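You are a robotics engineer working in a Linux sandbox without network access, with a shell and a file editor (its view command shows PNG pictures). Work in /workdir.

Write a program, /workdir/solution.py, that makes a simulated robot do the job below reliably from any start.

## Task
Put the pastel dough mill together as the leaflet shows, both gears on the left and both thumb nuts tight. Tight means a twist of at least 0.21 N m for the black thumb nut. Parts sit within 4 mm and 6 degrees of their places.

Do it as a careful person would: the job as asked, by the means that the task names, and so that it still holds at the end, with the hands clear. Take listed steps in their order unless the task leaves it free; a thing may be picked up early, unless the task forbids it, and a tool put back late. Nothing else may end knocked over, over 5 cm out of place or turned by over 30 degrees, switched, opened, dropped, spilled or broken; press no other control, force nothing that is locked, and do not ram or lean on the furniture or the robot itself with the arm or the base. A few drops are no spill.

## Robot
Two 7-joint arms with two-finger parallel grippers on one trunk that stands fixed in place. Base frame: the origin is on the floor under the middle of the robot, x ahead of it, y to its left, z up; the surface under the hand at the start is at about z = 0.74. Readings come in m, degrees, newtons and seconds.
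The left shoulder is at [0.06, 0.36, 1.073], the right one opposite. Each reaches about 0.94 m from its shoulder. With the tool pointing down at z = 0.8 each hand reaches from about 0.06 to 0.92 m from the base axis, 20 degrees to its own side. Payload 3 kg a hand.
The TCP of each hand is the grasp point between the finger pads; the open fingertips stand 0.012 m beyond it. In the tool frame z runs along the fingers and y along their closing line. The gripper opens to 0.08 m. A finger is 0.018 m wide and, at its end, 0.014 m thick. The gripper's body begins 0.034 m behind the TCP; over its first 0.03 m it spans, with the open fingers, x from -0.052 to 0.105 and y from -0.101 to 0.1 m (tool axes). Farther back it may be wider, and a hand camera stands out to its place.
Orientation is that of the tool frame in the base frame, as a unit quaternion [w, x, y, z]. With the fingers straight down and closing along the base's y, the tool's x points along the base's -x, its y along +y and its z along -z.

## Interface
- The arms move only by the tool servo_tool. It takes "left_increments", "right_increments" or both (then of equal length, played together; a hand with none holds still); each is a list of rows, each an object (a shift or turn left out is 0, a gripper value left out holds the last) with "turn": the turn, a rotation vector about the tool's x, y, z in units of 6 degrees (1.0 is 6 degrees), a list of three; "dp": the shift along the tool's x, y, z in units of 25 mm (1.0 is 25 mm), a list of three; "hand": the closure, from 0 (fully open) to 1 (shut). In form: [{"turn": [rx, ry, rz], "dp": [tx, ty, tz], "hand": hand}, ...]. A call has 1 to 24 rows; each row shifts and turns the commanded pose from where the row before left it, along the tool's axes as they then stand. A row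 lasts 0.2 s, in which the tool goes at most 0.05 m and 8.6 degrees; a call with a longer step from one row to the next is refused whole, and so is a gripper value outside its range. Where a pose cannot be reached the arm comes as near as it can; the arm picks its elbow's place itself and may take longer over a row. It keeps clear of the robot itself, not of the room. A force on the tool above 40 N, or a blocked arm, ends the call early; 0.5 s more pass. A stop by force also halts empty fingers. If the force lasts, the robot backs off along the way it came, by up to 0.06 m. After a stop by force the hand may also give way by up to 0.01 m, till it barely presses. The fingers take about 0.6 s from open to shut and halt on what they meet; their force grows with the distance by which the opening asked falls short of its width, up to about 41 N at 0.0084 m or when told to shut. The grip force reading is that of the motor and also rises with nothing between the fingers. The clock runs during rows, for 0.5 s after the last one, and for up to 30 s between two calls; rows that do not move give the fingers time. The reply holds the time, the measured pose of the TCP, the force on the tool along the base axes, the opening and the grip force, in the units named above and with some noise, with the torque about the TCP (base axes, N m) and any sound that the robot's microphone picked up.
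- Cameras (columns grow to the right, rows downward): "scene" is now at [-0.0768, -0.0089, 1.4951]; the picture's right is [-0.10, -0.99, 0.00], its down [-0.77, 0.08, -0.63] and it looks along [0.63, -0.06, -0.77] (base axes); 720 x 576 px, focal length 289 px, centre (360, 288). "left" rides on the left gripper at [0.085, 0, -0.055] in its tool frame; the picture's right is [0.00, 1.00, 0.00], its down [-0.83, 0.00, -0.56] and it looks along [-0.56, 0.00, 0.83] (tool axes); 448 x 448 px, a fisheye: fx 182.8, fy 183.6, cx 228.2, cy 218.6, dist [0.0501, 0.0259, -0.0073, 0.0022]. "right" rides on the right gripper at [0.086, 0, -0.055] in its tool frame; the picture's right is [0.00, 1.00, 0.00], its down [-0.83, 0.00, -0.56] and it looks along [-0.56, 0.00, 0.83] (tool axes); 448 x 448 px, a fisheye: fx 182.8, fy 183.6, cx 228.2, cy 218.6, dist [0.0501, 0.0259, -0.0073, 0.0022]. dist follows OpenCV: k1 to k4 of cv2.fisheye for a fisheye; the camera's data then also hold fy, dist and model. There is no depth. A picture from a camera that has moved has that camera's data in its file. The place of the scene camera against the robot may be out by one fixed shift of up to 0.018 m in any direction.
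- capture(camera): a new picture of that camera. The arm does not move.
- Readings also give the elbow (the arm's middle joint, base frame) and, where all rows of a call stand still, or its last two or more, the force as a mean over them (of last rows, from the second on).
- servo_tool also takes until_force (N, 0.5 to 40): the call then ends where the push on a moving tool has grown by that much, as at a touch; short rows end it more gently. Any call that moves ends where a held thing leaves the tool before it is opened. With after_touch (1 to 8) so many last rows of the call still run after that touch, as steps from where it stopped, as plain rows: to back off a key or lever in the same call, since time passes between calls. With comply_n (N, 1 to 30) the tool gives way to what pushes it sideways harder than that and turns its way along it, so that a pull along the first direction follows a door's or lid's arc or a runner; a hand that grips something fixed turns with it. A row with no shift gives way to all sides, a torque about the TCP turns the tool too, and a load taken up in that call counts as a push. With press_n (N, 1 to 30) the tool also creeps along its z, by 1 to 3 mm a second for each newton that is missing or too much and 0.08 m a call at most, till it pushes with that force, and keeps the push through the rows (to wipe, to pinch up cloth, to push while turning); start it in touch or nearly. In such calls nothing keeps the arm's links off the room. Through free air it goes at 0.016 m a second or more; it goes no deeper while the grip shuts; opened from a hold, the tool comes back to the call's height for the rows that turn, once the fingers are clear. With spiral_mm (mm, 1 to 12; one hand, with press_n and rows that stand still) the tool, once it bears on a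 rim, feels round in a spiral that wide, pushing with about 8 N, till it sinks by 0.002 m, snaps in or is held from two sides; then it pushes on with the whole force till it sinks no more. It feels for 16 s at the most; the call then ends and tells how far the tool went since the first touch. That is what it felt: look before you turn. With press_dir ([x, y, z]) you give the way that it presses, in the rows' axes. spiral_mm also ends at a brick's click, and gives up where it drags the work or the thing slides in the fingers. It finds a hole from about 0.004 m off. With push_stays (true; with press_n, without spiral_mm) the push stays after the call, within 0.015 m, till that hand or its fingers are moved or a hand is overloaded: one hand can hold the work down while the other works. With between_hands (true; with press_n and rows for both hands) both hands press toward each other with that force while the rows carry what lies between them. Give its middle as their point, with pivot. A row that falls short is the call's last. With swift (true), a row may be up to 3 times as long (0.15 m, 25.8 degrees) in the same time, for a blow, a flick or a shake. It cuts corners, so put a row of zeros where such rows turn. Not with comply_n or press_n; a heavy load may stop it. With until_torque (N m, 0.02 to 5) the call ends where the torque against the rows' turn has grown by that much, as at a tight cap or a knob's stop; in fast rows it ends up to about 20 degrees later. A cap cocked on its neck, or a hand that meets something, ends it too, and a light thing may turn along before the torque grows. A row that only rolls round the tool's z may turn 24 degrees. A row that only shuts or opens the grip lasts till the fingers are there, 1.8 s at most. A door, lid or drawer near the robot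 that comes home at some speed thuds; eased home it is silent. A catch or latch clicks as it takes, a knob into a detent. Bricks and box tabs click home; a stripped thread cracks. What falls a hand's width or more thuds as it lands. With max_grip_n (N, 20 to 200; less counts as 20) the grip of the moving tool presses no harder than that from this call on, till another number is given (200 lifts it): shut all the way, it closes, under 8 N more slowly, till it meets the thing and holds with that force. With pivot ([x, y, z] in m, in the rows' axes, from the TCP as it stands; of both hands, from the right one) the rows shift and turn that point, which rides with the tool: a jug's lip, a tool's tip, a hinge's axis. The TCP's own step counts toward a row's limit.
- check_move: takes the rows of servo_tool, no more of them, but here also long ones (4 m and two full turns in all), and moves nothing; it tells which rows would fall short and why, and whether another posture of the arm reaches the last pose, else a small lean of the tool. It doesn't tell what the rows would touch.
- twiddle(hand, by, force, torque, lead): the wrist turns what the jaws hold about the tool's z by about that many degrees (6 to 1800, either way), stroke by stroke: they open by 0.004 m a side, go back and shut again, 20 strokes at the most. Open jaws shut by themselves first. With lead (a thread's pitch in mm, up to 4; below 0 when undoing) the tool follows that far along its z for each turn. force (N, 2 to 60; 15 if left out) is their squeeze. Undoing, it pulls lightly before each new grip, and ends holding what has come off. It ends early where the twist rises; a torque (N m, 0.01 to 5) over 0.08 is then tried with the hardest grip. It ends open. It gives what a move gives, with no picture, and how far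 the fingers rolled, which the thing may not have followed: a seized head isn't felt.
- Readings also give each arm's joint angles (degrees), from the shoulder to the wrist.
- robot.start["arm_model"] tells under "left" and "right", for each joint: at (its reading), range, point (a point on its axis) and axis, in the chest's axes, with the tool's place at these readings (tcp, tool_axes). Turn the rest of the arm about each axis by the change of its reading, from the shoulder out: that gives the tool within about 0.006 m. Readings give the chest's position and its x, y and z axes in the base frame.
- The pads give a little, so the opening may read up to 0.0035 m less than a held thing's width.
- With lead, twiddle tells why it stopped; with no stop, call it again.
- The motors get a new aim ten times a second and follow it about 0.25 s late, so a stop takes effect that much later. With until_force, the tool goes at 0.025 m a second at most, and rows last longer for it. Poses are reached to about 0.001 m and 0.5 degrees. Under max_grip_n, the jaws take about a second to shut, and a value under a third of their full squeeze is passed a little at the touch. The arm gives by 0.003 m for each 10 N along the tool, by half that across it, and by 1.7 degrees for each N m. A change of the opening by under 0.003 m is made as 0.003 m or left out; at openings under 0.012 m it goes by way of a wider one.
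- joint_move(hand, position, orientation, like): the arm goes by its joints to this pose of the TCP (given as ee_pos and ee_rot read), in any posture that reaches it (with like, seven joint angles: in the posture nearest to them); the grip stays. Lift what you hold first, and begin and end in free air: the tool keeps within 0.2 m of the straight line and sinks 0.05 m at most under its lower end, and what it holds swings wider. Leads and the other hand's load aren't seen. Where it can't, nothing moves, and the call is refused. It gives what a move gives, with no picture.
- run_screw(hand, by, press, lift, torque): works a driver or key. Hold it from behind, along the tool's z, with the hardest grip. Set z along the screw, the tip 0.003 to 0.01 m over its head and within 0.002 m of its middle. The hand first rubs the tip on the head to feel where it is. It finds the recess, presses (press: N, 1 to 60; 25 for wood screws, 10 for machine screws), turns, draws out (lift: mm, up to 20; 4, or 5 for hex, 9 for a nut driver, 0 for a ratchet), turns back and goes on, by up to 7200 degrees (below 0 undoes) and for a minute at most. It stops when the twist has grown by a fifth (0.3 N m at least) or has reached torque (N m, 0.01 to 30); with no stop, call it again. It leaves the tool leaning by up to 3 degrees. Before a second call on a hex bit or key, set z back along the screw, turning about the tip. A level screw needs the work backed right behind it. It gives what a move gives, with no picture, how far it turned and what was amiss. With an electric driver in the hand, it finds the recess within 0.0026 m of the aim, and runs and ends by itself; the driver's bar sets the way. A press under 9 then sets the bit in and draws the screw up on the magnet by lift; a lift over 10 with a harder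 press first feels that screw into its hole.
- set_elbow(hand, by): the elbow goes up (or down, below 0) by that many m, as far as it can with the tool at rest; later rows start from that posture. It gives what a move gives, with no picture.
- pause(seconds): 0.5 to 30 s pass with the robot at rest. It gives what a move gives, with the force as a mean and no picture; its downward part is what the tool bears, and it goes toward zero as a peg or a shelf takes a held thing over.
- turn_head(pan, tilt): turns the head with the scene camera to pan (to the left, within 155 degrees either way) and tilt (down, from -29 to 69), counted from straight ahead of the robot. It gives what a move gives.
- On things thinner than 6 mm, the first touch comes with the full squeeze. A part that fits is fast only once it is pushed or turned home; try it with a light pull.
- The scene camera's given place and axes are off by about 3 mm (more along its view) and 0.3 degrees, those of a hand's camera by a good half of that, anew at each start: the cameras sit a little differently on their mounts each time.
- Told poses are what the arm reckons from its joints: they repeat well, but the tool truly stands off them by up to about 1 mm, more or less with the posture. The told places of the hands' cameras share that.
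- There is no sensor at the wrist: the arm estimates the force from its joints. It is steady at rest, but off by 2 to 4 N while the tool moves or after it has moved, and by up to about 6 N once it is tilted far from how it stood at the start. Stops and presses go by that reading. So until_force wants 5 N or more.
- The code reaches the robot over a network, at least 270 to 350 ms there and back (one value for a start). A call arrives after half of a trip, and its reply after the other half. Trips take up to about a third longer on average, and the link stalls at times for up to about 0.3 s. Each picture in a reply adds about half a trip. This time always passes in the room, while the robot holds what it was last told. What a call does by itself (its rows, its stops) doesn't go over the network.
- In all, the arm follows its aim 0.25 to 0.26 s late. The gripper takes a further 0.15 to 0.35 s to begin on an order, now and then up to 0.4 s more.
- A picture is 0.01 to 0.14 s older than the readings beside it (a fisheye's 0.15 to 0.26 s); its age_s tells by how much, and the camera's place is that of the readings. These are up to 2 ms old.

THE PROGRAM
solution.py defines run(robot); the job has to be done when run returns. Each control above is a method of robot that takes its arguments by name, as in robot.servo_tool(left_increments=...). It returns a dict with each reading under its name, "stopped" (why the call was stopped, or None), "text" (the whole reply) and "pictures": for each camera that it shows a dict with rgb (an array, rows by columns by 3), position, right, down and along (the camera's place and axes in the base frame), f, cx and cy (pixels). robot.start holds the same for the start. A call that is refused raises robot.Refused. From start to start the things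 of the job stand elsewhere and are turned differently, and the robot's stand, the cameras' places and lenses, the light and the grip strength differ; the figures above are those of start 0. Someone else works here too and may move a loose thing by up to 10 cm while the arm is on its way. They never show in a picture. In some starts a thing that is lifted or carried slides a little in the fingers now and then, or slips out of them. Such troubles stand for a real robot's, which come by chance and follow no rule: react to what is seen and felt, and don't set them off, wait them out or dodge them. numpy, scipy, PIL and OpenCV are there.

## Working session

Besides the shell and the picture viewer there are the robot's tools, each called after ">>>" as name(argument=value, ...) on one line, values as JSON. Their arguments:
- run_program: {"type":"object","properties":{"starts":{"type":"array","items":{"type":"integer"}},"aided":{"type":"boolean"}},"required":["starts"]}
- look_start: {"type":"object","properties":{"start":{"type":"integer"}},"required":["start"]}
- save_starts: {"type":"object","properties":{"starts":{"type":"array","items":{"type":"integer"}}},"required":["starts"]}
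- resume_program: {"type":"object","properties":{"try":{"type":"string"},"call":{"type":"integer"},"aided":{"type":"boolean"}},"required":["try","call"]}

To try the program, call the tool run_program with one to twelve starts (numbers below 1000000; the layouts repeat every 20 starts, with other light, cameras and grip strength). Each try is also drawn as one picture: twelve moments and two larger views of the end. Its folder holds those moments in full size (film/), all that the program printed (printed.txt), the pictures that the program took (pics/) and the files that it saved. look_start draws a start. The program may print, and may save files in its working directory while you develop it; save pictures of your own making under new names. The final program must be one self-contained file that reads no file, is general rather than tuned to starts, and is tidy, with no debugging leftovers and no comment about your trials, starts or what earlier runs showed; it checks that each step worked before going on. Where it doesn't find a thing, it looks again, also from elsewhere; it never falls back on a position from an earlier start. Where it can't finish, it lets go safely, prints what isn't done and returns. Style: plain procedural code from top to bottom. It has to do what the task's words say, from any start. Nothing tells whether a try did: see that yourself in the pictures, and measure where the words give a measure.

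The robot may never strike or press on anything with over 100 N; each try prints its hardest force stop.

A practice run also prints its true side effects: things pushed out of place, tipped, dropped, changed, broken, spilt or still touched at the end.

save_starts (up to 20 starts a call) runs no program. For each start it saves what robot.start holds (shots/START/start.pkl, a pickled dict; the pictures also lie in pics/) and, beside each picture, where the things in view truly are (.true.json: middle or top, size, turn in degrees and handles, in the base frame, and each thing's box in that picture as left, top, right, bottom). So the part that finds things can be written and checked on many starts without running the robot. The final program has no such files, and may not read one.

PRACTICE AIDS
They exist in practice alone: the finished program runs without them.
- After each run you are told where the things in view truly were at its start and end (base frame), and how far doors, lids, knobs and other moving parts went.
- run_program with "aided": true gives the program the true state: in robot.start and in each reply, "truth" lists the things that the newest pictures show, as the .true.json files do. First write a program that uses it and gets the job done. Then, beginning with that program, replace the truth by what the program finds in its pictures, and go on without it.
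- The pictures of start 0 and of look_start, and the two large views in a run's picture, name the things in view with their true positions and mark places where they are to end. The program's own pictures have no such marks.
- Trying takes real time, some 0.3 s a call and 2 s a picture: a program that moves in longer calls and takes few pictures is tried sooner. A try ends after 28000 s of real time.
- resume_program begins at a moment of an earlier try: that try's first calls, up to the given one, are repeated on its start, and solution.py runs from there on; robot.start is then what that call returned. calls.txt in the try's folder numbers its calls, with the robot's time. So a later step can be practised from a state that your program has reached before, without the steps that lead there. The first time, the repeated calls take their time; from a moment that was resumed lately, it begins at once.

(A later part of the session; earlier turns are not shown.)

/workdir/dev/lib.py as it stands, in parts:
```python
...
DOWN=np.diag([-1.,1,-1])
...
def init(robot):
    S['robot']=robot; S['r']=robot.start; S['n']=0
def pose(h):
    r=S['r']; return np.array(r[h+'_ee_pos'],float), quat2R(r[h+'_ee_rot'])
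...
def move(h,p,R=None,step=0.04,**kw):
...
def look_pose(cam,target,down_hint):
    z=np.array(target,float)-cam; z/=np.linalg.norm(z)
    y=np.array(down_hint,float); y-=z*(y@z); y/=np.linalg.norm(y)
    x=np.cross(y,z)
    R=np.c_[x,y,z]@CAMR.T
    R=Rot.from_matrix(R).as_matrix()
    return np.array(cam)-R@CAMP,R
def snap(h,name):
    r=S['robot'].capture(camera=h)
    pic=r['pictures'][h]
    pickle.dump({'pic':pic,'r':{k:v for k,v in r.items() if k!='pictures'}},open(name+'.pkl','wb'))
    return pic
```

>>> run_program(starts=[0], aided=true)

```text
start 0: the program ran to its end; ended at 5 s after 4 calls; force stops 0; side effects: none; picture: runs/003_start0/film.png
truly, at the start (base frame, m): flour pan middle [0.372, 0.304, 0.751], turned -85.0 degrees; bottom bearing middle [0.49, 0.195, 0.751], turned 35.0 degrees; bottom bearing middle [0.546, 0.167, 0.751], turned 28.0 degrees; hand wheel roller middle [0.667, -0.099, 0.769], turned 97.0 degrees; spacer block middle [0.401, 0.182, 0.761], turned -156.0 degrees; spacer block middle [0.521, 0.374, 0.761], turned -116.0 degrees; plain roller middle [0.471, -0.295, 0.78], turned -78.0 degrees; top bearing middle [0.632, 0.18, 0.761], turned -107.0 degrees; top bearing middle [0.599, 0.286, 0.761], turned 8.0 degrees; top plate middle [0.429, -0.052, 0.758], turned -91.0 degrees; black thumb nut middle [0.391, -0.191, 0.752], turned -162.0 degrees; black thumb nut middle [0.369, -0.409, 0.752], turned -163.0 degrees; leaflet middle [0.797, 0.285, 0.873], turned -94.0 degrees; roller rest middle [0.511, -0.293, 0.761], turned -78.0 degrees; wooden rest middle [0.429, -0.052, 0.747], turned -91.0 degrees
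truly, at the end (base frame, m): flour pan middle [0.372, 0.304, 0.751], turned -85.0 degrees; bottom bearing middle [0.49, 0.195, 0.751], turned 35.0 degrees; bottom bearing middle [0.546, 0.167, 0.751], turned 28.0 degrees; hand wheel roller middle [0.667, -0.099, 0.769], turned 97.0 degrees; spacer block middle [0.401, 0.182, 0.761], turned -156.0 degrees; spacer block middle [0.521, 0.374, 0.761], turned -116.0 degrees; plain roller middle [0.471, -0.295, 0.78], turned -78.0 degrees; top bearing middle [0.632, 0.18, 0.761], turned -107.0 degrees; top bearing middle [0.599, 0.286, 0.761], turned 8.0 degrees; top plate middle [0.429, -0.052, 0.758], turned -91.0 degrees; black thumb nut middle [0.391, -0.191, 0.752], turned -162.0 degrees; black thumb nut middle [0.369, -0.409, 0.752], turned -163.0 degrees; leaflet middle [0.797, 0.285, 0.873], turned -94.0 degrees; roller rest middle [0.511, -0.293, 0.761], turned -78.0 degrees; wooden rest middle [0.429, -0.052, 0.747], turned -91.0 degrees
['Refused', 'start']
move left [0.6209 0.2942 0.9936] err [-0.3 -0.8  0.4] [-0.03  0.07  0.02] t 2.3 F [-1.4, 0.4, 1.6] pics []
clock: 2.3
left_ee_pos: [0.6206, 0.2934, 0.994]
left_ee_rot: [0.252, 0.028, 0.967, -0.007]
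left_wrist_force: [-1.4, 0.4, 1.6]
left_wrist_torque: [0.06, 0.01, -0.21]
left_width: 0.08
left_finger_force: 0.1
left_joint angles: [5.1, 1.1, 0.7, 141.5, -9.6, 8.3, 11.7]
left_elbow: [0.148, 0.3511, 1.3872]
right_ee_pos: [0.5617, -0.3372, 1.064]
right_ee_rot: [0.0, 0.0, 1.0, 0.0]
right_wrist_force: [-0.1, -2.5, -0.6]
right_wrist_torque: [0.15, -0.06, -0.03]
right_width: 0.08
right_finger_force: 0.1
right_joint angles: [2.3, -7.2, 0.3, 128.1, 0.0, 59.2, 2.6]
right_elbow: [0.102, -0.3579, 1.3969]
left joints allow a turn about the tool's z of: [220.0, -110.0]
chest position: [0.0, -0.0001, 1.073]
chest axes: [[1.0, 0.0, 0.0], [0.0, 1.0, 0.0], [0.0, 0.0, 1.0]]
head pan, tilt: [-5.9, 50.8]
dict_keys(['stopped', 'text', 'clock', 'left_ee_pos', 'left_ee_rot', 'left_wrist_force', 'left_wrist_torque', 'left_width', 'left_finger_force', 'left_joint angles', 'left_elbow', 'right_ee_pos', 'right_ee_rot', 'right_wrist_force', 'right_wrist_torque', 'right_width', 'right_finger_force', 'right_joint angles', 'right_elbow', "left joints allow a turn about the tool's z of", 'chest position', 'chest axes', 'head pan, tilt', 'truth', 'pictures'])
1.2021517753601074
2.0097429752349854
taken
clock: 5.0
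left_ee_pos: [0.6206, 0.2934, 0.994]
left_ee_rot: [0.252, 0.028, 0.967, -0.007]
left_wrist_force: [-1.5, 0.3, 1.6]
left_wrist_torque: [0.07, -0.01, -0.2]
left_width: 0.08
left_finger_force: 0.1
left_joint angles: [5.1, 1.1, 0.7, 141.5, -9.6, 8.3, 11.7]
left_elbow: [0.148, 0.3511, 1.3872]
right_ee_pos: [0.5617, -0.3372, 1.064]
right_ee_rot: [0.0, 0.0, 1.0, 0.0]
right_wrist_force: [-0.1, -2.5, -0.5]
right_wrist_torque: [0.14, -0.06, -0.04]
right_width: 0.08
right_finger_force: 0.1
right_joint angles: [2.3, -7.2, 0.3, 128.1, 0.0, 59.2, 2.6]
right_elbow: [0.102, -0.3579, 1.3969]
chest position: [0.0, -0.0001, 1.073]
chest axes: [[1.0, 0.0, 0.0], [0.0, 1.0, 0.0], [0.0, 0.0, 1.0]]
head pan, tilt: [17.9, 35.9] dict_keys([])
```

```bash
cd /workdir; ls -R runs/003_start0; cat runs/003_start0/calls.txt; python3 -c "
import pickle,cv2
d=pickle.load(open('runs/003_start0/leaf0.pkl','rb'))
im=d['pic']['rgb'][::-1,::-1,::-1]
cv2.imwrite('viz/a.png',cv2.resize(im,None,fx=2.5,fy=2.5,interpolation=cv2.INTER_CUBIC))
print(d['r']['truth'])
"
```

```text
runs/003_start0:
calls.txt
film
film.png
leaf0.pkl
pics
printed.txt
solution.py

runs/003_start0/film:
00_0s.png
01_0s.png
02_0s.png
03_5s.png
04_5s.png
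05_5s.png
06_5s.png
07_5s.png
08_5s.png
09_5s.png
10_5s.png
11_5s.png

runs/003_start0/pics:
000_left.json
000_left.png
000_right.json
000_right.png
000_scene.json
000_scene.png
002_left.json
002_left.png
003_left.json
003_left.png
1 2.3 s servo_tool
2 2.6 s capture
3 3.1 s capture
4 5.0 s turn_head
[{'name': 'flour pan', 'centre': [0.372, 0.304, 0.751], 'size': [0.11, 0.056, 0.022], 'yaw': -85.0, 'tilt': 0, 'foot_top_z': [0.74, 0.762]}, {'name': 'bottom bearing', 'centre': [0.49, 0.195, 0.751], 'size': [0.021, 0.036, 0.022], 'yaw': 35.0, 'tilt': 0, 'foot_top_z': [0.74, 0.762]}, {'name': 'bottom bearing', 'centre': [0.546, 0.167, 0.751], 'size': [0.021, 0.036, 0.022], 'yaw': 28.0, 'tilt': 0, 'foot_top_z': [0.74, 0.762]}, {'name': 'hand wheel roller', 'centre': [0.667, -0.099, 0.769], 'size': [0.234, 0.069, 0.069], 'yaw': 97.0, 'tilt': 4, 'foot_top_z': [0.725, 0.812]}, {'name': 'spacer block', 'centre': [0.401, 0.182, 0.761], 'size': [0.021, 0.036, 0.042], 'yaw': -156.0, 'tilt': 0, 'foot_top_z': [0.74, 0.782]}, {'name': 'spacer block', 'centre': [0.521, 0.374, 0.761], 'size': [0.021, 0.036, 0.042], 'yaw': -116.0, 'tilt': 0, 'foot_top_z': [0.74, 0.782]}, {'name': 'plain roller', 'centre': [0.471, -0.295, 0.78], 'size': [0.187, 0.04, 0.04], 'yaw': -78.0, 'tilt': 0, 'foot_top_z': [0.76, 0.8]}, {'name': 'top bearing', 'centre': [0.632, 0.18, 0.761], 'size': [0.021, 0.036, 0.043], 'yaw': -107.0, 'tilt': 0, 'foot_top_z': [0.74, 0.783]}, {'name': 'top bearing', 'centre': [0.599, 0.286, 0.761], 'size': [0.021, 0.036, 0.043], 'yaw': 8.0, 'tilt': 0, 'foot_top_z': [0.74, 0.783]}, {'name': 'top plate', 'centre': [0.429, -0.052, 0.758], 'size': [0.184, 0.058, 0.008], 'yaw': -91.0, 'tilt': 0, 'foot_top_z': [0.754, 0.762]}, {'name': 'black thumb nut', 'centre': [0.391, -0.191, 0.752], 'size':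 [0.032, 0.032, 0.025], 'yaw': -162.0, 'tilt': 0, 'foot_top_z': [0.74, 0.765]}, {'name': 'black thumb nut', 'centre': [0.369, -0.409, 0.752], 'size': [0.032, 0.032, 0.025], 'yaw': -163.0, 'tilt': 0, 'foot_top_z': [0.74, 0.765]}, {'name': 'leaflet', 'centre': [0.797, 0.285, 0.873], 'size': [0.42, 0.193, 0.265], 'yaw': -94.0, 'tilt': 0, 'foot_top_z': [0.74, 1.005]}, {'name': 'roller rest', 'centre': [0.511, -0.293, 0.761], 'size': [0.162, 0.124, 0.043], 'yaw': -78.0, 'tilt': 0, 'foot_top_z': [0.74, 0.783]}, {'name': 'wooden rest', 'centre': [0.429, -0.052, 0.747], 'size': [0.092, 0.08, 0.014], 'yaw': -91.0, 'tilt': 0, 'foot_top_z': [0.74, 0.754]}]
```

View /workdir/viz/a.png

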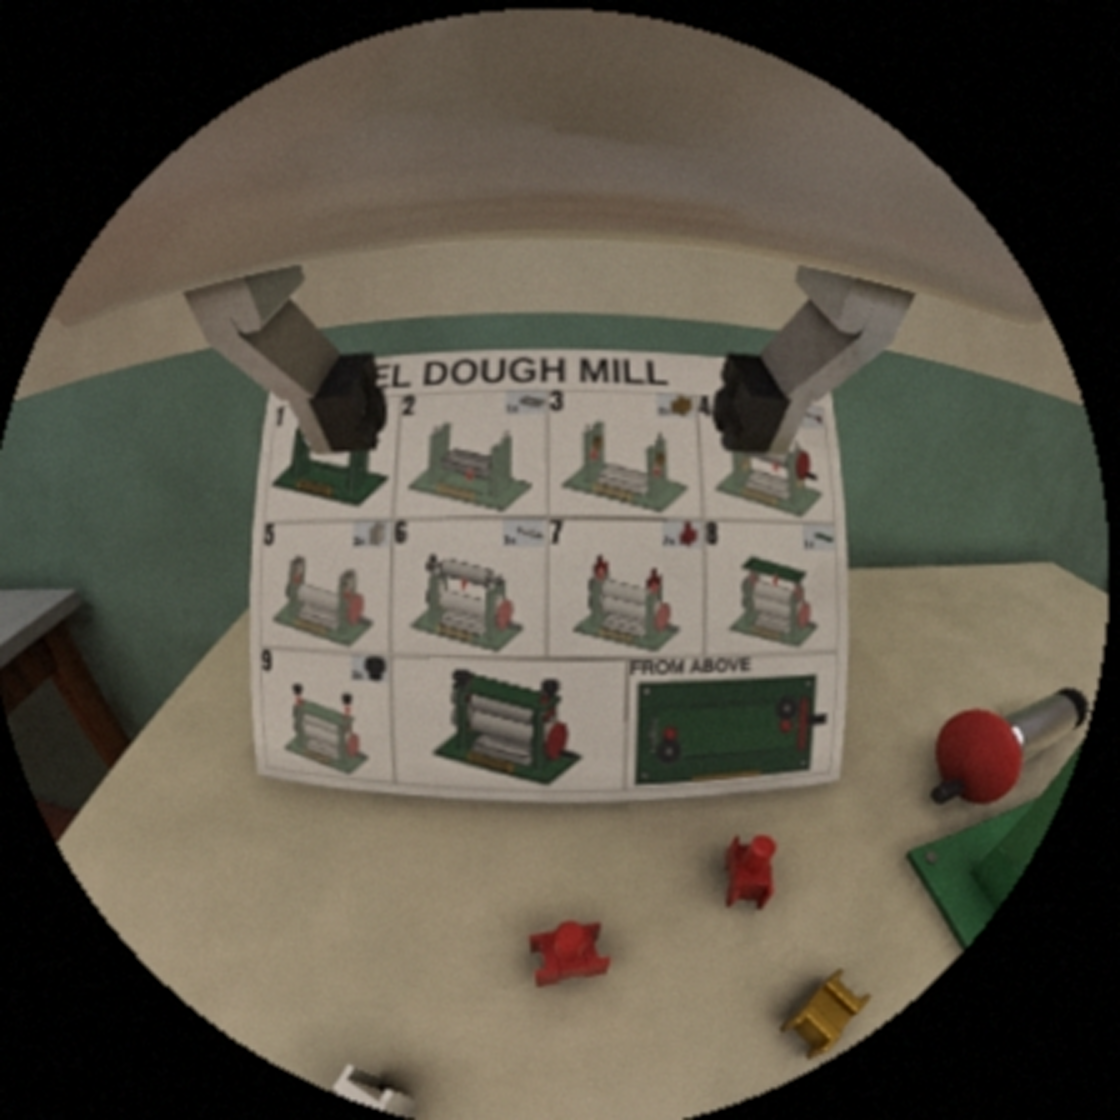

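View /workdir/runs/003_start0/film.png

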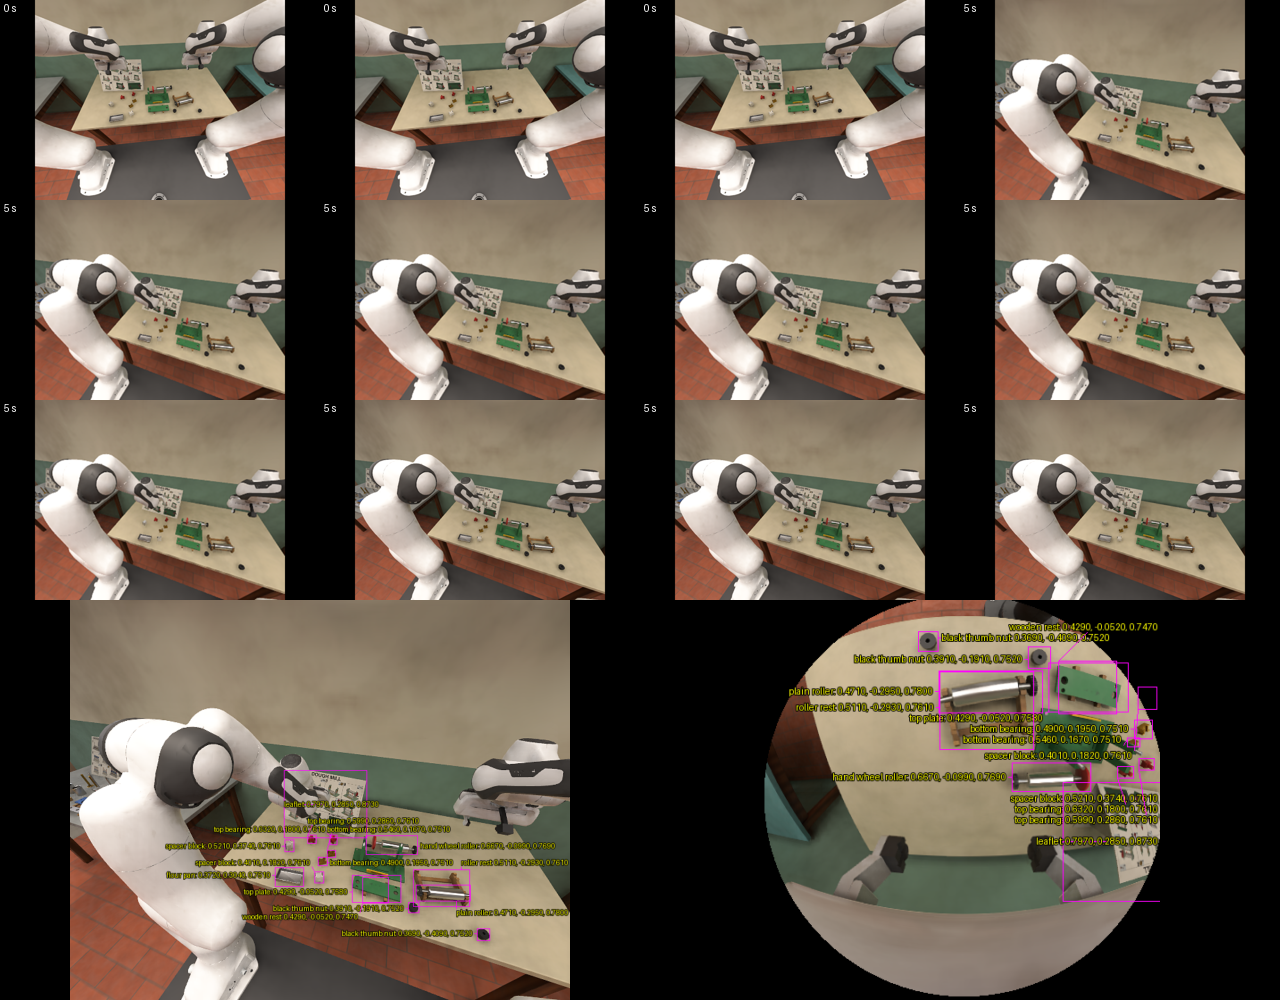

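```bash
cd /workdir; cat > dev/x2.py <<'E'
def run(robot):
    init(robot)
    k=0
    for (cx,cz,tx,tz) in [(0.61,1.02,0.80,0.93),(0.585,0.93,0.75,0.83)]:
        for y in ([0.41,0.29,0.17] if k==0 else [0.17,0.29,0.41]):
            p,R=look_pose(np.array([cx,y,cz]),[tx,y-0.01,tz],[0,0,1])
            r=move('left',p,R)
            robot.pause(seconds=0.5)
            snap('left','leaf%d'%k); k+=1
    move('left',[0.5,0.3,1.0],DOWN)
    def view(h,name,tgt,az,el,d,roll=0):
        dirn=np.array([np.cos(np.radians(az))*np.cos(np.radians(el)),np.sin(np.radians(az))*np.cos(np.radians(el)),-np.sin(np.radians(el))])
        p,R=look_pose(np.array(tgt)-d*dirn,tgt,[np.cos(np.radians(az)),np.sin(np.radians(az)),0.3])
        p0,R0=pose(h)
        move(h,[p0[0],p0[1],max(p0[2],0.95)])
        move(h,[p[0],p[1],max(p[2],0.95)],R)
        move(h,p,R)
        robot.pause(seconds=0.5)
        snap(h,name)
    view('left','bb0',[0.49,0.195,0.75],0,55,0.13)
    view('left','bb1',[0.49,0.195,0.75],-55,55,0.13)
    view('left','sp0',[0.401,0.182,0.765],-20,55,0.14)
    view('left','sp1',[0.401,0.182,0.765],-66,55,0.14)
    view('left','tb0',[0.599,0.286,0.765],8,55,0.14)
    view('left','tb1',[0.599,0.286,0.765],-80,55,0.14)
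    view('left','pan0',[0.372,0.304,0.755],0,60,0.14)
    view('left','fr0',[0.55,-0.03,0.80],-80,55,0.19)
    view('left','fr1',[0.55,0.03,0.82],-40,50,0.16)
    view('left','fr2',[0.55,-0.03,0.80],0,55,0.19)
    view('left','fr3',[0.55,-0.03,0.80],0,85,0.22)
    view('left','tp0',[0.429,-0.052,0.76],0,80,0.17)
    move('left',[0.45,0.35,1.05],DOWN)
    view('right','fr4',[0.55,-0.03,0.80],80,55,0.19)
    view('right','hw0',[0.667,-0.099,0.77],30,65,0.22)
    view('right','pr0',[0.471,-0.295,0.78],10,60,0.16)
    view('right','nut0',[0.369,-0.409,0.755],10,55,0.125)
E
cat dev/lib.py dev/x2.py > solution.py
```

```text
(no output)
```

>>> run_program(starts=[0], aided=true)

```text
start 0: the program ran to its end; ended at 142 s after 100 calls; force stops 0; side effects: none; picture: runs/004_start0/film.png
truly, at the start (base frame, m): flour pan middle [0.372, 0.304, 0.751], turned -85.0 degrees; bottom bearing middle [0.49, 0.195, 0.751], turned 35.0 degrees; bottom bearing middle [0.546, 0.167, 0.751], turned 28.0 degrees; hand wheel roller middle [0.667, -0.099, 0.769], turned 97.0 degrees; spacer block middle [0.401, 0.182, 0.761], turned -156.0 degrees; spacer block middle [0.521, 0.374, 0.761], turned -116.0 degrees; plain roller middle [0.471, -0.295, 0.78], turned -78.0 degrees; top bearing middle [0.632, 0.18, 0.761], turned -107.0 degrees; top bearing middle [0.599, 0.286, 0.761], turned 8.0 degrees; top plate middle [0.429, -0.052, 0.758], turned -91.0 degrees; black thumb nut middle [0.391, -0.191, 0.752], turned -162.0 degrees; black thumb nut middle [0.369, -0.409, 0.752], turned -163.0 degrees; leaflet middle [0.797, 0.285, 0.873], turned -94.0 degrees; roller rest middle [0.511, -0.293, 0.761], turned -78.0 degrees; wooden rest middle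 [0.429, -0.052, 0.747], turned -91.0 degrees
truly, at the end (base frame, m): flour pan middle [0.372, 0.304, 0.751], turned -85.0 degrees; bottom bearing middle [0.49, 0.195, 0.751], turned 35.0 degrees; bottom bearing middle [0.546, 0.167, 0.751], turned 28.0 degrees; hand wheel roller middle [0.667, -0.099, 0.769], turned 97.0 degrees; spacer block middle [0.401, 0.182, 0.761], turned -156.0 degrees; spacer block middle [0.521, 0.374, 0.761], turned -116.0 degrees; plain roller middle [0.471, -0.295, 0.78], turned -78.0 degrees; top bearing middle [0.632, 0.18, 0.761], turned -107.0 degrees; top bearing middle [0.599, 0.286, 0.761], turned 8.0 degrees; top plate middle [0.429, -0.052, 0.758], turned -91.0 degrees; black thumb nut middle [0.391, -0.191, 0.752], turned -162.0 degrees; black thumb nut middle [0.369, -0.409, 0.752], turned -163.0 degrees; roller rest middle [0.511, -0.293, 0.761], turned -78.0 degrees; wooden rest middle [0.429, -0.052, 0.747], turned -91.0 degrees; leaflet middle [0.797, 0.285, 0.873], turned -94.0 degrees
-0.06  0.17] t 89.8 F [-1.0, 1.1, 0.2] pics []
move left [0.5402 0.038  0.95  ] err [ 0.   0.3 -0.3] [0. 0. 0.] t 92.8 F [-0.6, -0.7, -0.8] pics []
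move left [ 0.5268 -0.03    0.95  ] err [-0.5  0.1 -0.3] [-0.12  0.12 -0.34] t 94.8 F [-0.9, 0.3, 1.7] pics []
move left [ 0.5268 -0.03    0.9018] err [-0.5  0.2 -0.9] [-0.11  0.24  0.34] t 96.1 F [-0.4, -0.9, 1.2] pics []
move left [ 0.5263 -0.0298  0.95  ] err [ 0.1 -0.1  0.3] [ 0.11 -0.23 -0.  ] t 99.2 F [0.6, -1.2, -2.2] pics []
move left [ 0.5782 -0.03    0.95  ] err [ 0.3 -0.4  1. ] [ 0.08 -0.23  0.14] t 100.8 F [-0.9, -2.0, -0.8] pics []
move left [ 0.5782 -0.03    0.9297] err [ 0.9  0.8 -1.2] [-0.11  0.36 -0.03] t 101.8 F [-1.6, -0.8, -0.8] pics []
move left [ 0.5791 -0.0292  0.95  ] err [-1.1 -0.3  0.7] [-0.   -0.11 -0.  ] t 104.8 F [-1.3, -2.2, -0.1] pics []
move left [ 0.4545 -0.052   0.95  ] err [ 0.8  0.4 -0.9] [-0.09 -0.06 -0.14] t 106.5 F [-0.4, -0.9, 0.8] pics []
move left [ 0.4545 -0.052   0.8424] err [-0.3 -1.5  0.7] [-0.09  0.05 -0.14] t 107.9 F [-1.6, -1.2, -0.3] pics []
move left [0.45 0.35 1.05] err [-1.2  1.4 -1.5] [0.34 0.11 0.23] t 113.0 F [-1.6, -1.0, -0.7] pics []
move right [ 0.5617 -0.3369  1.0638] err [ 0.1 -0.1  0. ] [0. 0. 0.] t 114.1 F [-0.7, -2.6, -0.4] pics []
move right [ 0.546  -0.0529  0.95  ] err [-0.1 -0.  -0.4] [0.03 0.24 0.14] t 117.1 F [-0.5, -1.6, -0.4] pics []
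move right [ 0.546  -0.0529  0.9018] err [-0.3  0.4  0.1] [ 0.01  0.08 -0.34] t 118.3 F [0.2, -1.7, 0.7] pics []
move right [ 0.5457 -0.0525  0.95  ] err [ 0.3 -1.   0.5] [0.   0.   0.16] t 121.4 F [-0.4, -1.3, -2.0] pics []
move right [ 0.6515 -0.1079  0.95  ] err [-0.5  0.7 -1.2] [-0.3  -0.12  0.09] t 123.6 F [0.4, -1.0, 0.2] pics []
move right [ 0.6515 -0.1079  0.9015] err [ 0.1 -1.1  1.1] [-0.14 -0.21 -0.12] t 124.8 F [-0.5, -0.2, -0.1] pics []
move right [ 0.6516 -0.109   0.95  ] err [ 0.4  0.9 -0.1] [0.37 0.34 0.14] t 127.9 F [1.1, -2.6, -1.4] pics []
move right [ 0.4717 -0.2949  0.95  ] err [ 0.7  1.  -1.5] [-0.36  0.04 -0.24] t 131.0 F [0.0, -0.9, -0.7] pics []
move right [ 0.4717 -0.2949  0.8575] err [ 0.1 -1.2 -0.1] [ 0.22 -0.26  0.25] t 133.2 F [-1.6, -2.2, 0.5] pics []
move right [ 0.4718 -0.2961  0.95  ] err [-0.5  0.2  0.8] [-0.    0.    0.11] t 136.4 F [-0.1, -0.5, -1.5] pics []
move right [ 0.3829 -0.4066  0.95  ] err [0.4 0.1 0. ] [-0.25 -0.24 -0.21] t 138.1 F [1.3, 0.2, -0.2] pics []
move right [ 0.3829 -0.4066  0.8036] err [-1.1 -0.9  0.2] [0.15 0.37 0.01] t 139.7 F [-0.7, -1.3, 0.8] pics []
```

```bash
cd /workdir; cat > dev/show.py <<'E'
import pickle,cv2,sys,numpy as np
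# usage: show.py out dir scale crop names...
out,d,sc,crop=sys.argv[1],sys.argv[2],float(sys.argv[3]),int(sys.argv[4])
ims=[]
for n in sys.argv[5:]:
    p=pickle.load(open(f'{d}/{n}.pkl','rb'))['pic']
    im=p['rgb'][218-crop:218+crop,228-crop:228+crop][::-1,::-1,::-1]
    im=cv2.resize(im,None,fx=sc,fy=sc,interpolation=cv2.INTER_CUBIC)
    im=np.clip(255*(im/220.)**0.8,0,255).astype(np.uint8)
    cv2.putText(im,n,(5,20),0,0.7,(0,255,255),2)
    ims.append(im)
c=2 if len(ims)<=4 else 3
if len(ims)==1:c=1
while len(ims)%c: ims.append(ims[0]*0)
cv2.imwrite(out,np.vstack([np.hstack(ims[i:i+c]) for i in range(0,len(ims),c)]))
E
python3 dev/show.py viz/a.png runs/004_start0 2.6 135 leaf0 leaf2 leaf5 leaf3
python3 dev/show.py viz/b.png runs/004_start0 4 65 bb0 bb1 sp0 sp1 tb0 tb1
python3 dev/show.py viz/c.png runs/004_start0 2.6 135 fr0 fr1 fr2 fr3
```

```text
(no output)
```

View /workdir/viz/a.png

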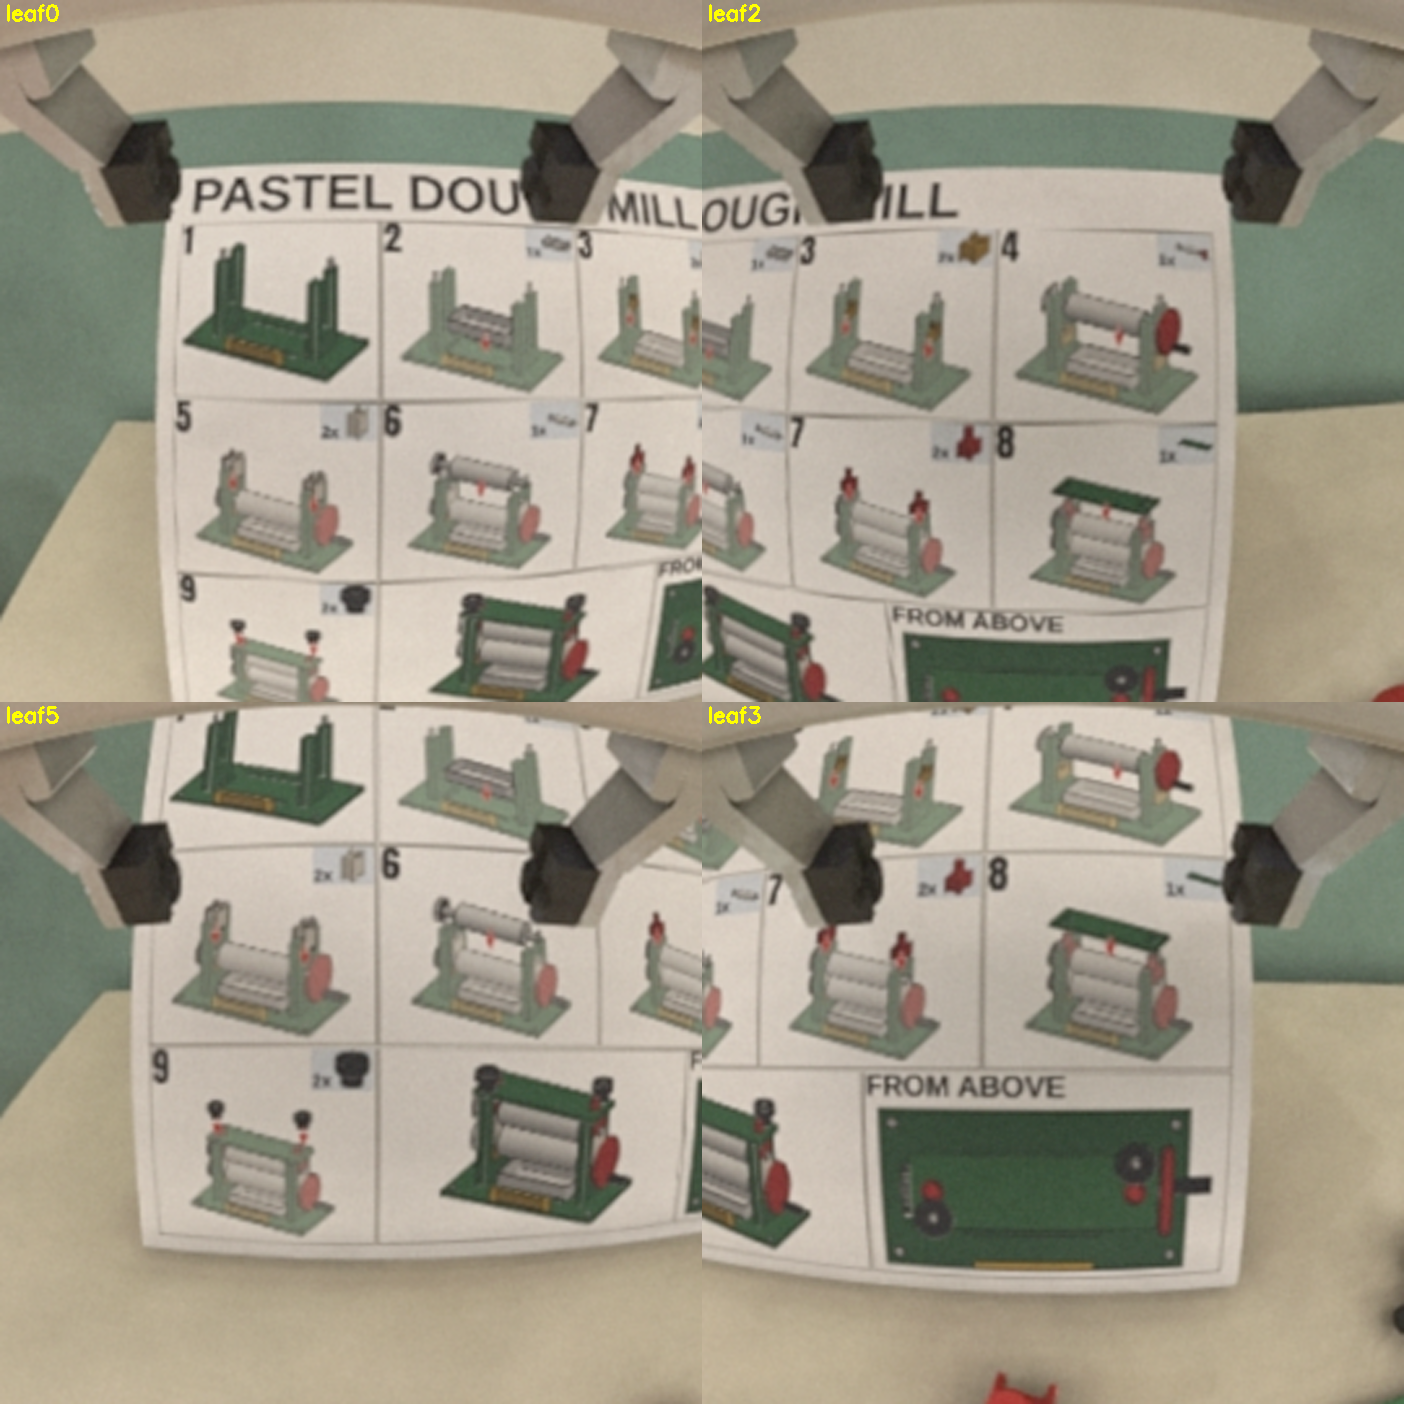

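View /workdir/viz/b.png

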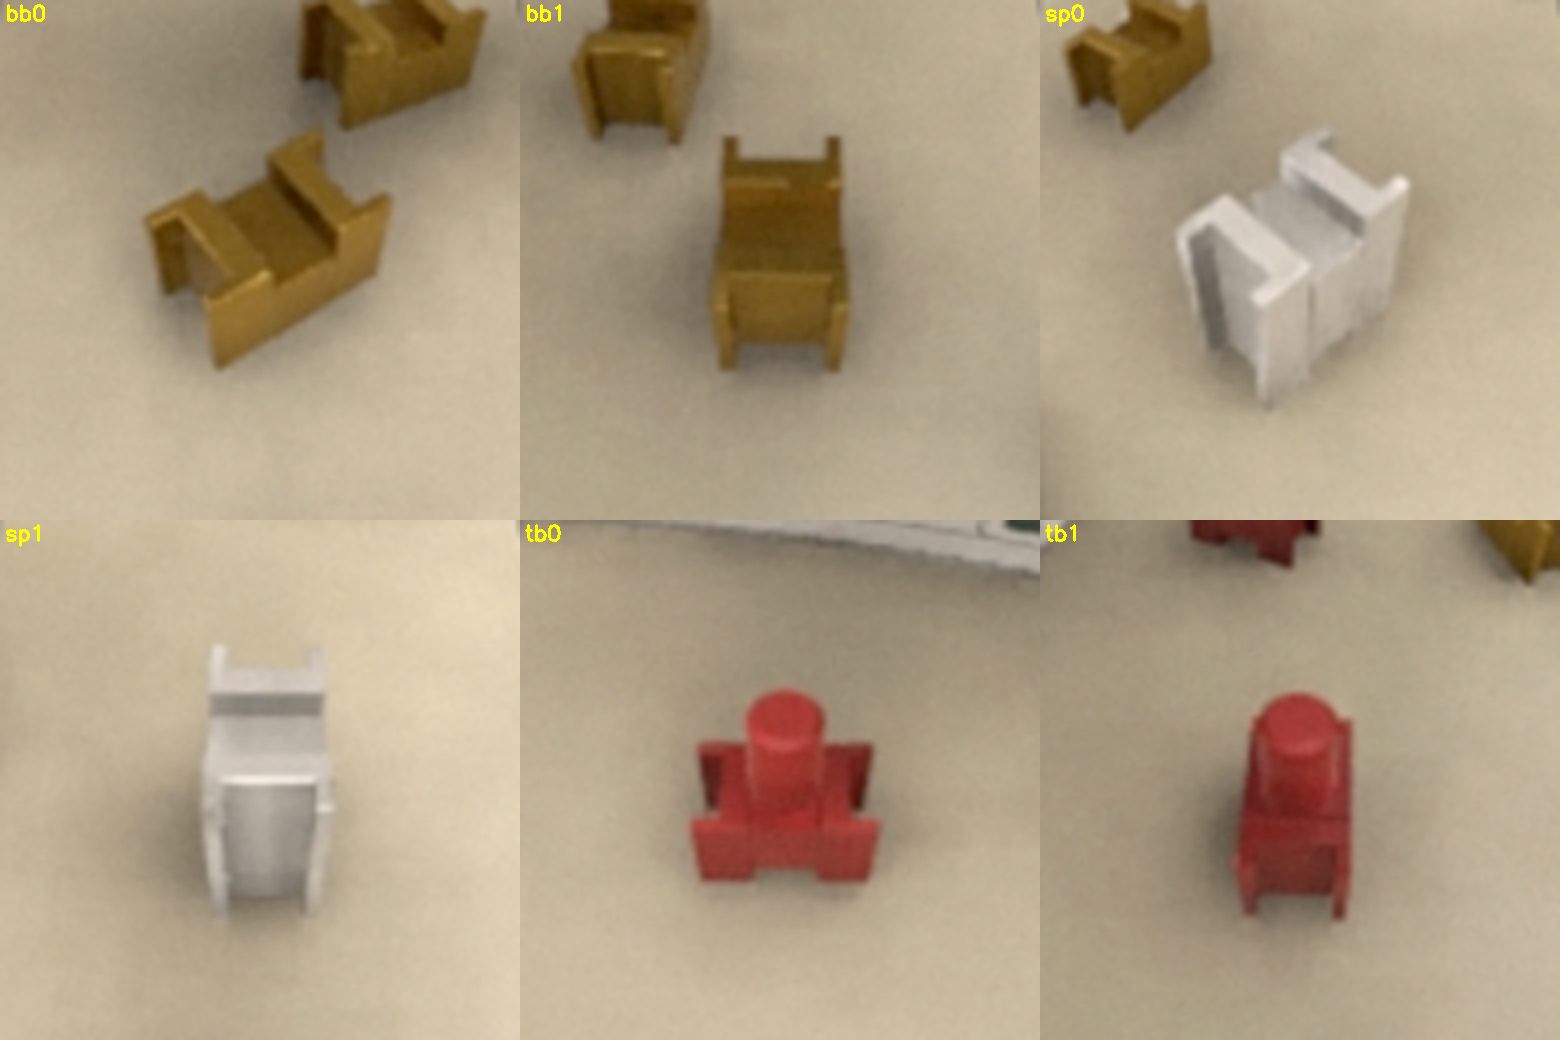

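View /workdir/viz/c.png

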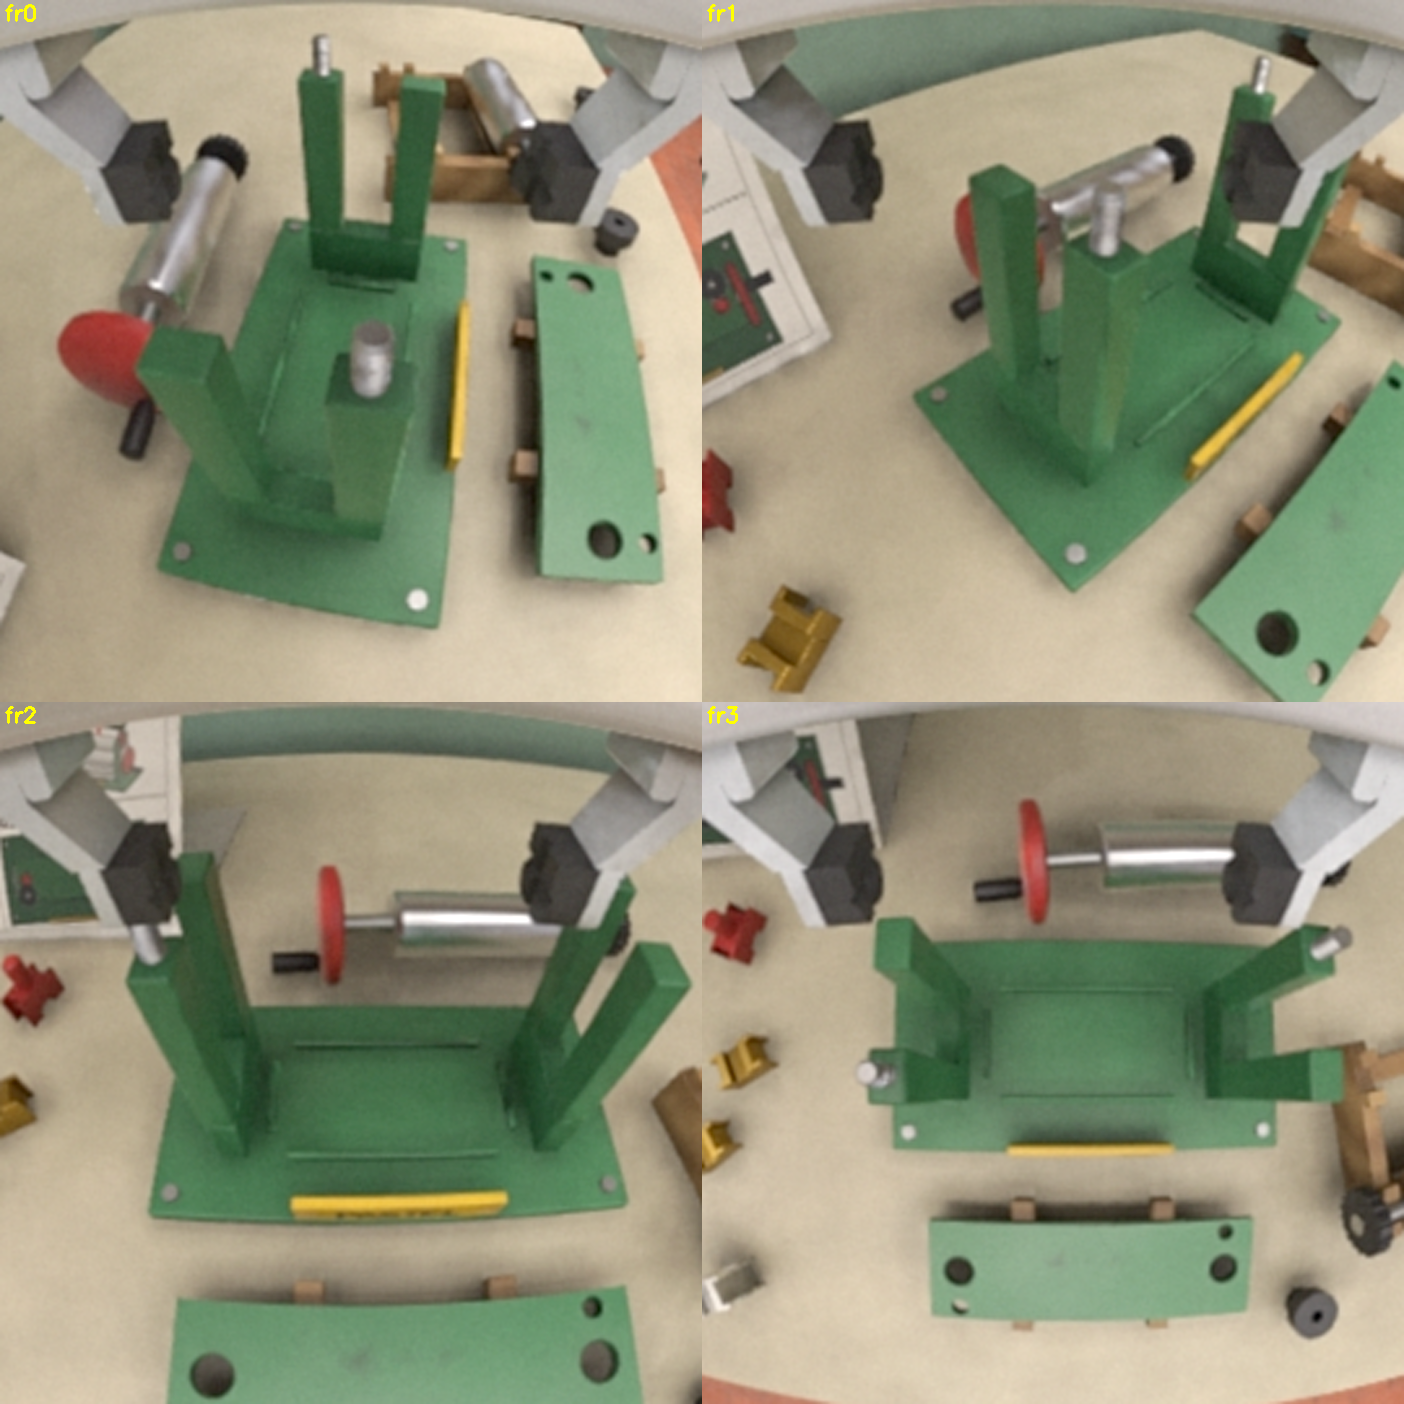

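```bash
cd /workdir; python3 dev/show.py viz/a.png runs/004_start0 2.2 120 pan0 tp0 fr4 hw0 pr0 nut0;  head -c 5000 runs/004_start0/printed.txt | tail -c 2500
```

```text
0.95  ] err [ 0.3  0.8 -0.6] [ 0.09 -0.16  0.1 ] t 65.0 F [-0.5, 1.1, 0.3] pics []
move left [0.5999 0.2806 0.8259] err [-0.1 -0.4 -0.3] [ 0.08 -0.16 -0.23] t 66.6 F [-1.8, -0.1, 0.0] pics []
move left [0.5998 0.2802 0.95  ] err [ 0.  -0.2  0.4] [0. 0. 0.] t 70.1 F [-0.7, -0.4, -1.8] pics []
move left [0.3828 0.304  0.95  ] err [-0.6 -0.2 -0.4] [-0.34 -0.06 -0.24] t 73.0 F [0.5, -0.8, -0.8] pics []
move left [0.3828 0.304  0.8152] err [ 0.8 -0.5  0.9] [-0.01 -0.06  0.23] t 74.7 F [-1.2, 0.1, -0.4] pics []
move left [0.3836 0.3035 0.95  ] err [ 0.1 -0.1 -0.8] [ 0.12  0.11 -0.11] t 79.2 F [-1.7, -0.2, -1.0] pics []
move left [ 0.546  -0.0071  0.95  ] err [0.3 0.4 0.9] [-0.02  0.08 -0.14] t 82.1 F [-1.6, -0.2, -0.5] pics []
move left [ 0.546  -0.0071  0.9018] err [-0.3 -0.1 -0.5] [ 0.06  0.17 -0.14] t 83.5 F [-1.2, -0.7, 0.5] pics []
move left [ 0.5457 -0.0072  0.95  ] err [ 0.   0.5 -0.6] [-0.07 -0.09  0.  ] t 86.5 F [0.0, 0.4, -0.7] pics []
move left [0.5403 0.0382 0.95  ] err [ 0.8 -0.4  0.9] [ 0.17 -0.1   0.16] t 88.5 F [0.5, -0.3, -0.8] pics []
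move left [0.5403 0.0382 0.8965] err [-0.1 -0.2  0. ] [ 0.07 -0.06  0.17] t 89.8 F [-1.0, 1.1, 0.2] pics []
move left [0.5402 0.038  0.95  ] err [ 0.   0.3 -0.3] [0. 0. 0.] t 92.8 F [-0.6, -0.7, -0.8] pics []
move left [ 0.5268 -0.03    0.95  ] err [-0.5  0.1 -0.3] [-0.12  0.12 -0.34] t 94.8 F [-0.9, 0.3, 1.7] pics []
move left [ 0.5268 -0.03    0.9018] err [-0.5  0.2 -0.9] [-0.11  0.24  0.34] t 96.1 F [-0.4, -0.9, 1.2] pics []
move left [ 0.5263 -0.0298  0.95  ] err [ 0.1 -0.1  0.3] [ 0.11 -0.23 -0.  ] t 99.2 F [0.6, -1.2, -2.2] pics []
move left [ 0.5782 -0.03    0.95  ] err [ 0.3 -0.4  1. ] [ 0.08 -0.23  0.14] t 100.8 F [-0.9, -2.0, -0.8] pics []
move left [ 0.5782 -0.03    0.9297] err [ 0.9  0.8 -1.2] [-0.11  0.36 -0.03] t 101.8 F [-1.6, -0.8, -0.8] pics []
move left [ 0.5791 -0.0292  0.95  ] err [-1.1 -0.3  0.7] [-0.   -0.11 -0.  ] t 104.8 F [-1.3, -2.2, -0.1] pics []
move left [ 0.4545 -0.052   0.95  ] err [ 0.8  0.4 -0.9] [-0.09 -0.06 -0.14] t 106.5 F [-0.4, -0.9, 0.8] pics []
move left [ 0.4545 -0.052   0.8424] err [-0.3 -1.5  0.7] [-0.09  0.05 -0.14] t 107.9 F [-1.6, -1.2, -0.3] pics []
move left [0.45 0.35 1.05] err [-1.2  1.4 -1.5] [0.34 0.11 0.23] t 113.0 F [-1.6, -1.0, -0.7] pics []
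move right [ 0.5617 -0.3369  1.0638] err [ 0.1 -0.1  0. ] [0. 0. 0.] t 114.1 F [-0.7, -2.6, -0.4] pics []
move right [ 0.546  -0.0529  0.95  ] err [-0.1 -0.  -0.4] [0.03 0.24 0.14] t 117.1 F [-0.5, -1.6, -0.4] pics []
move
```

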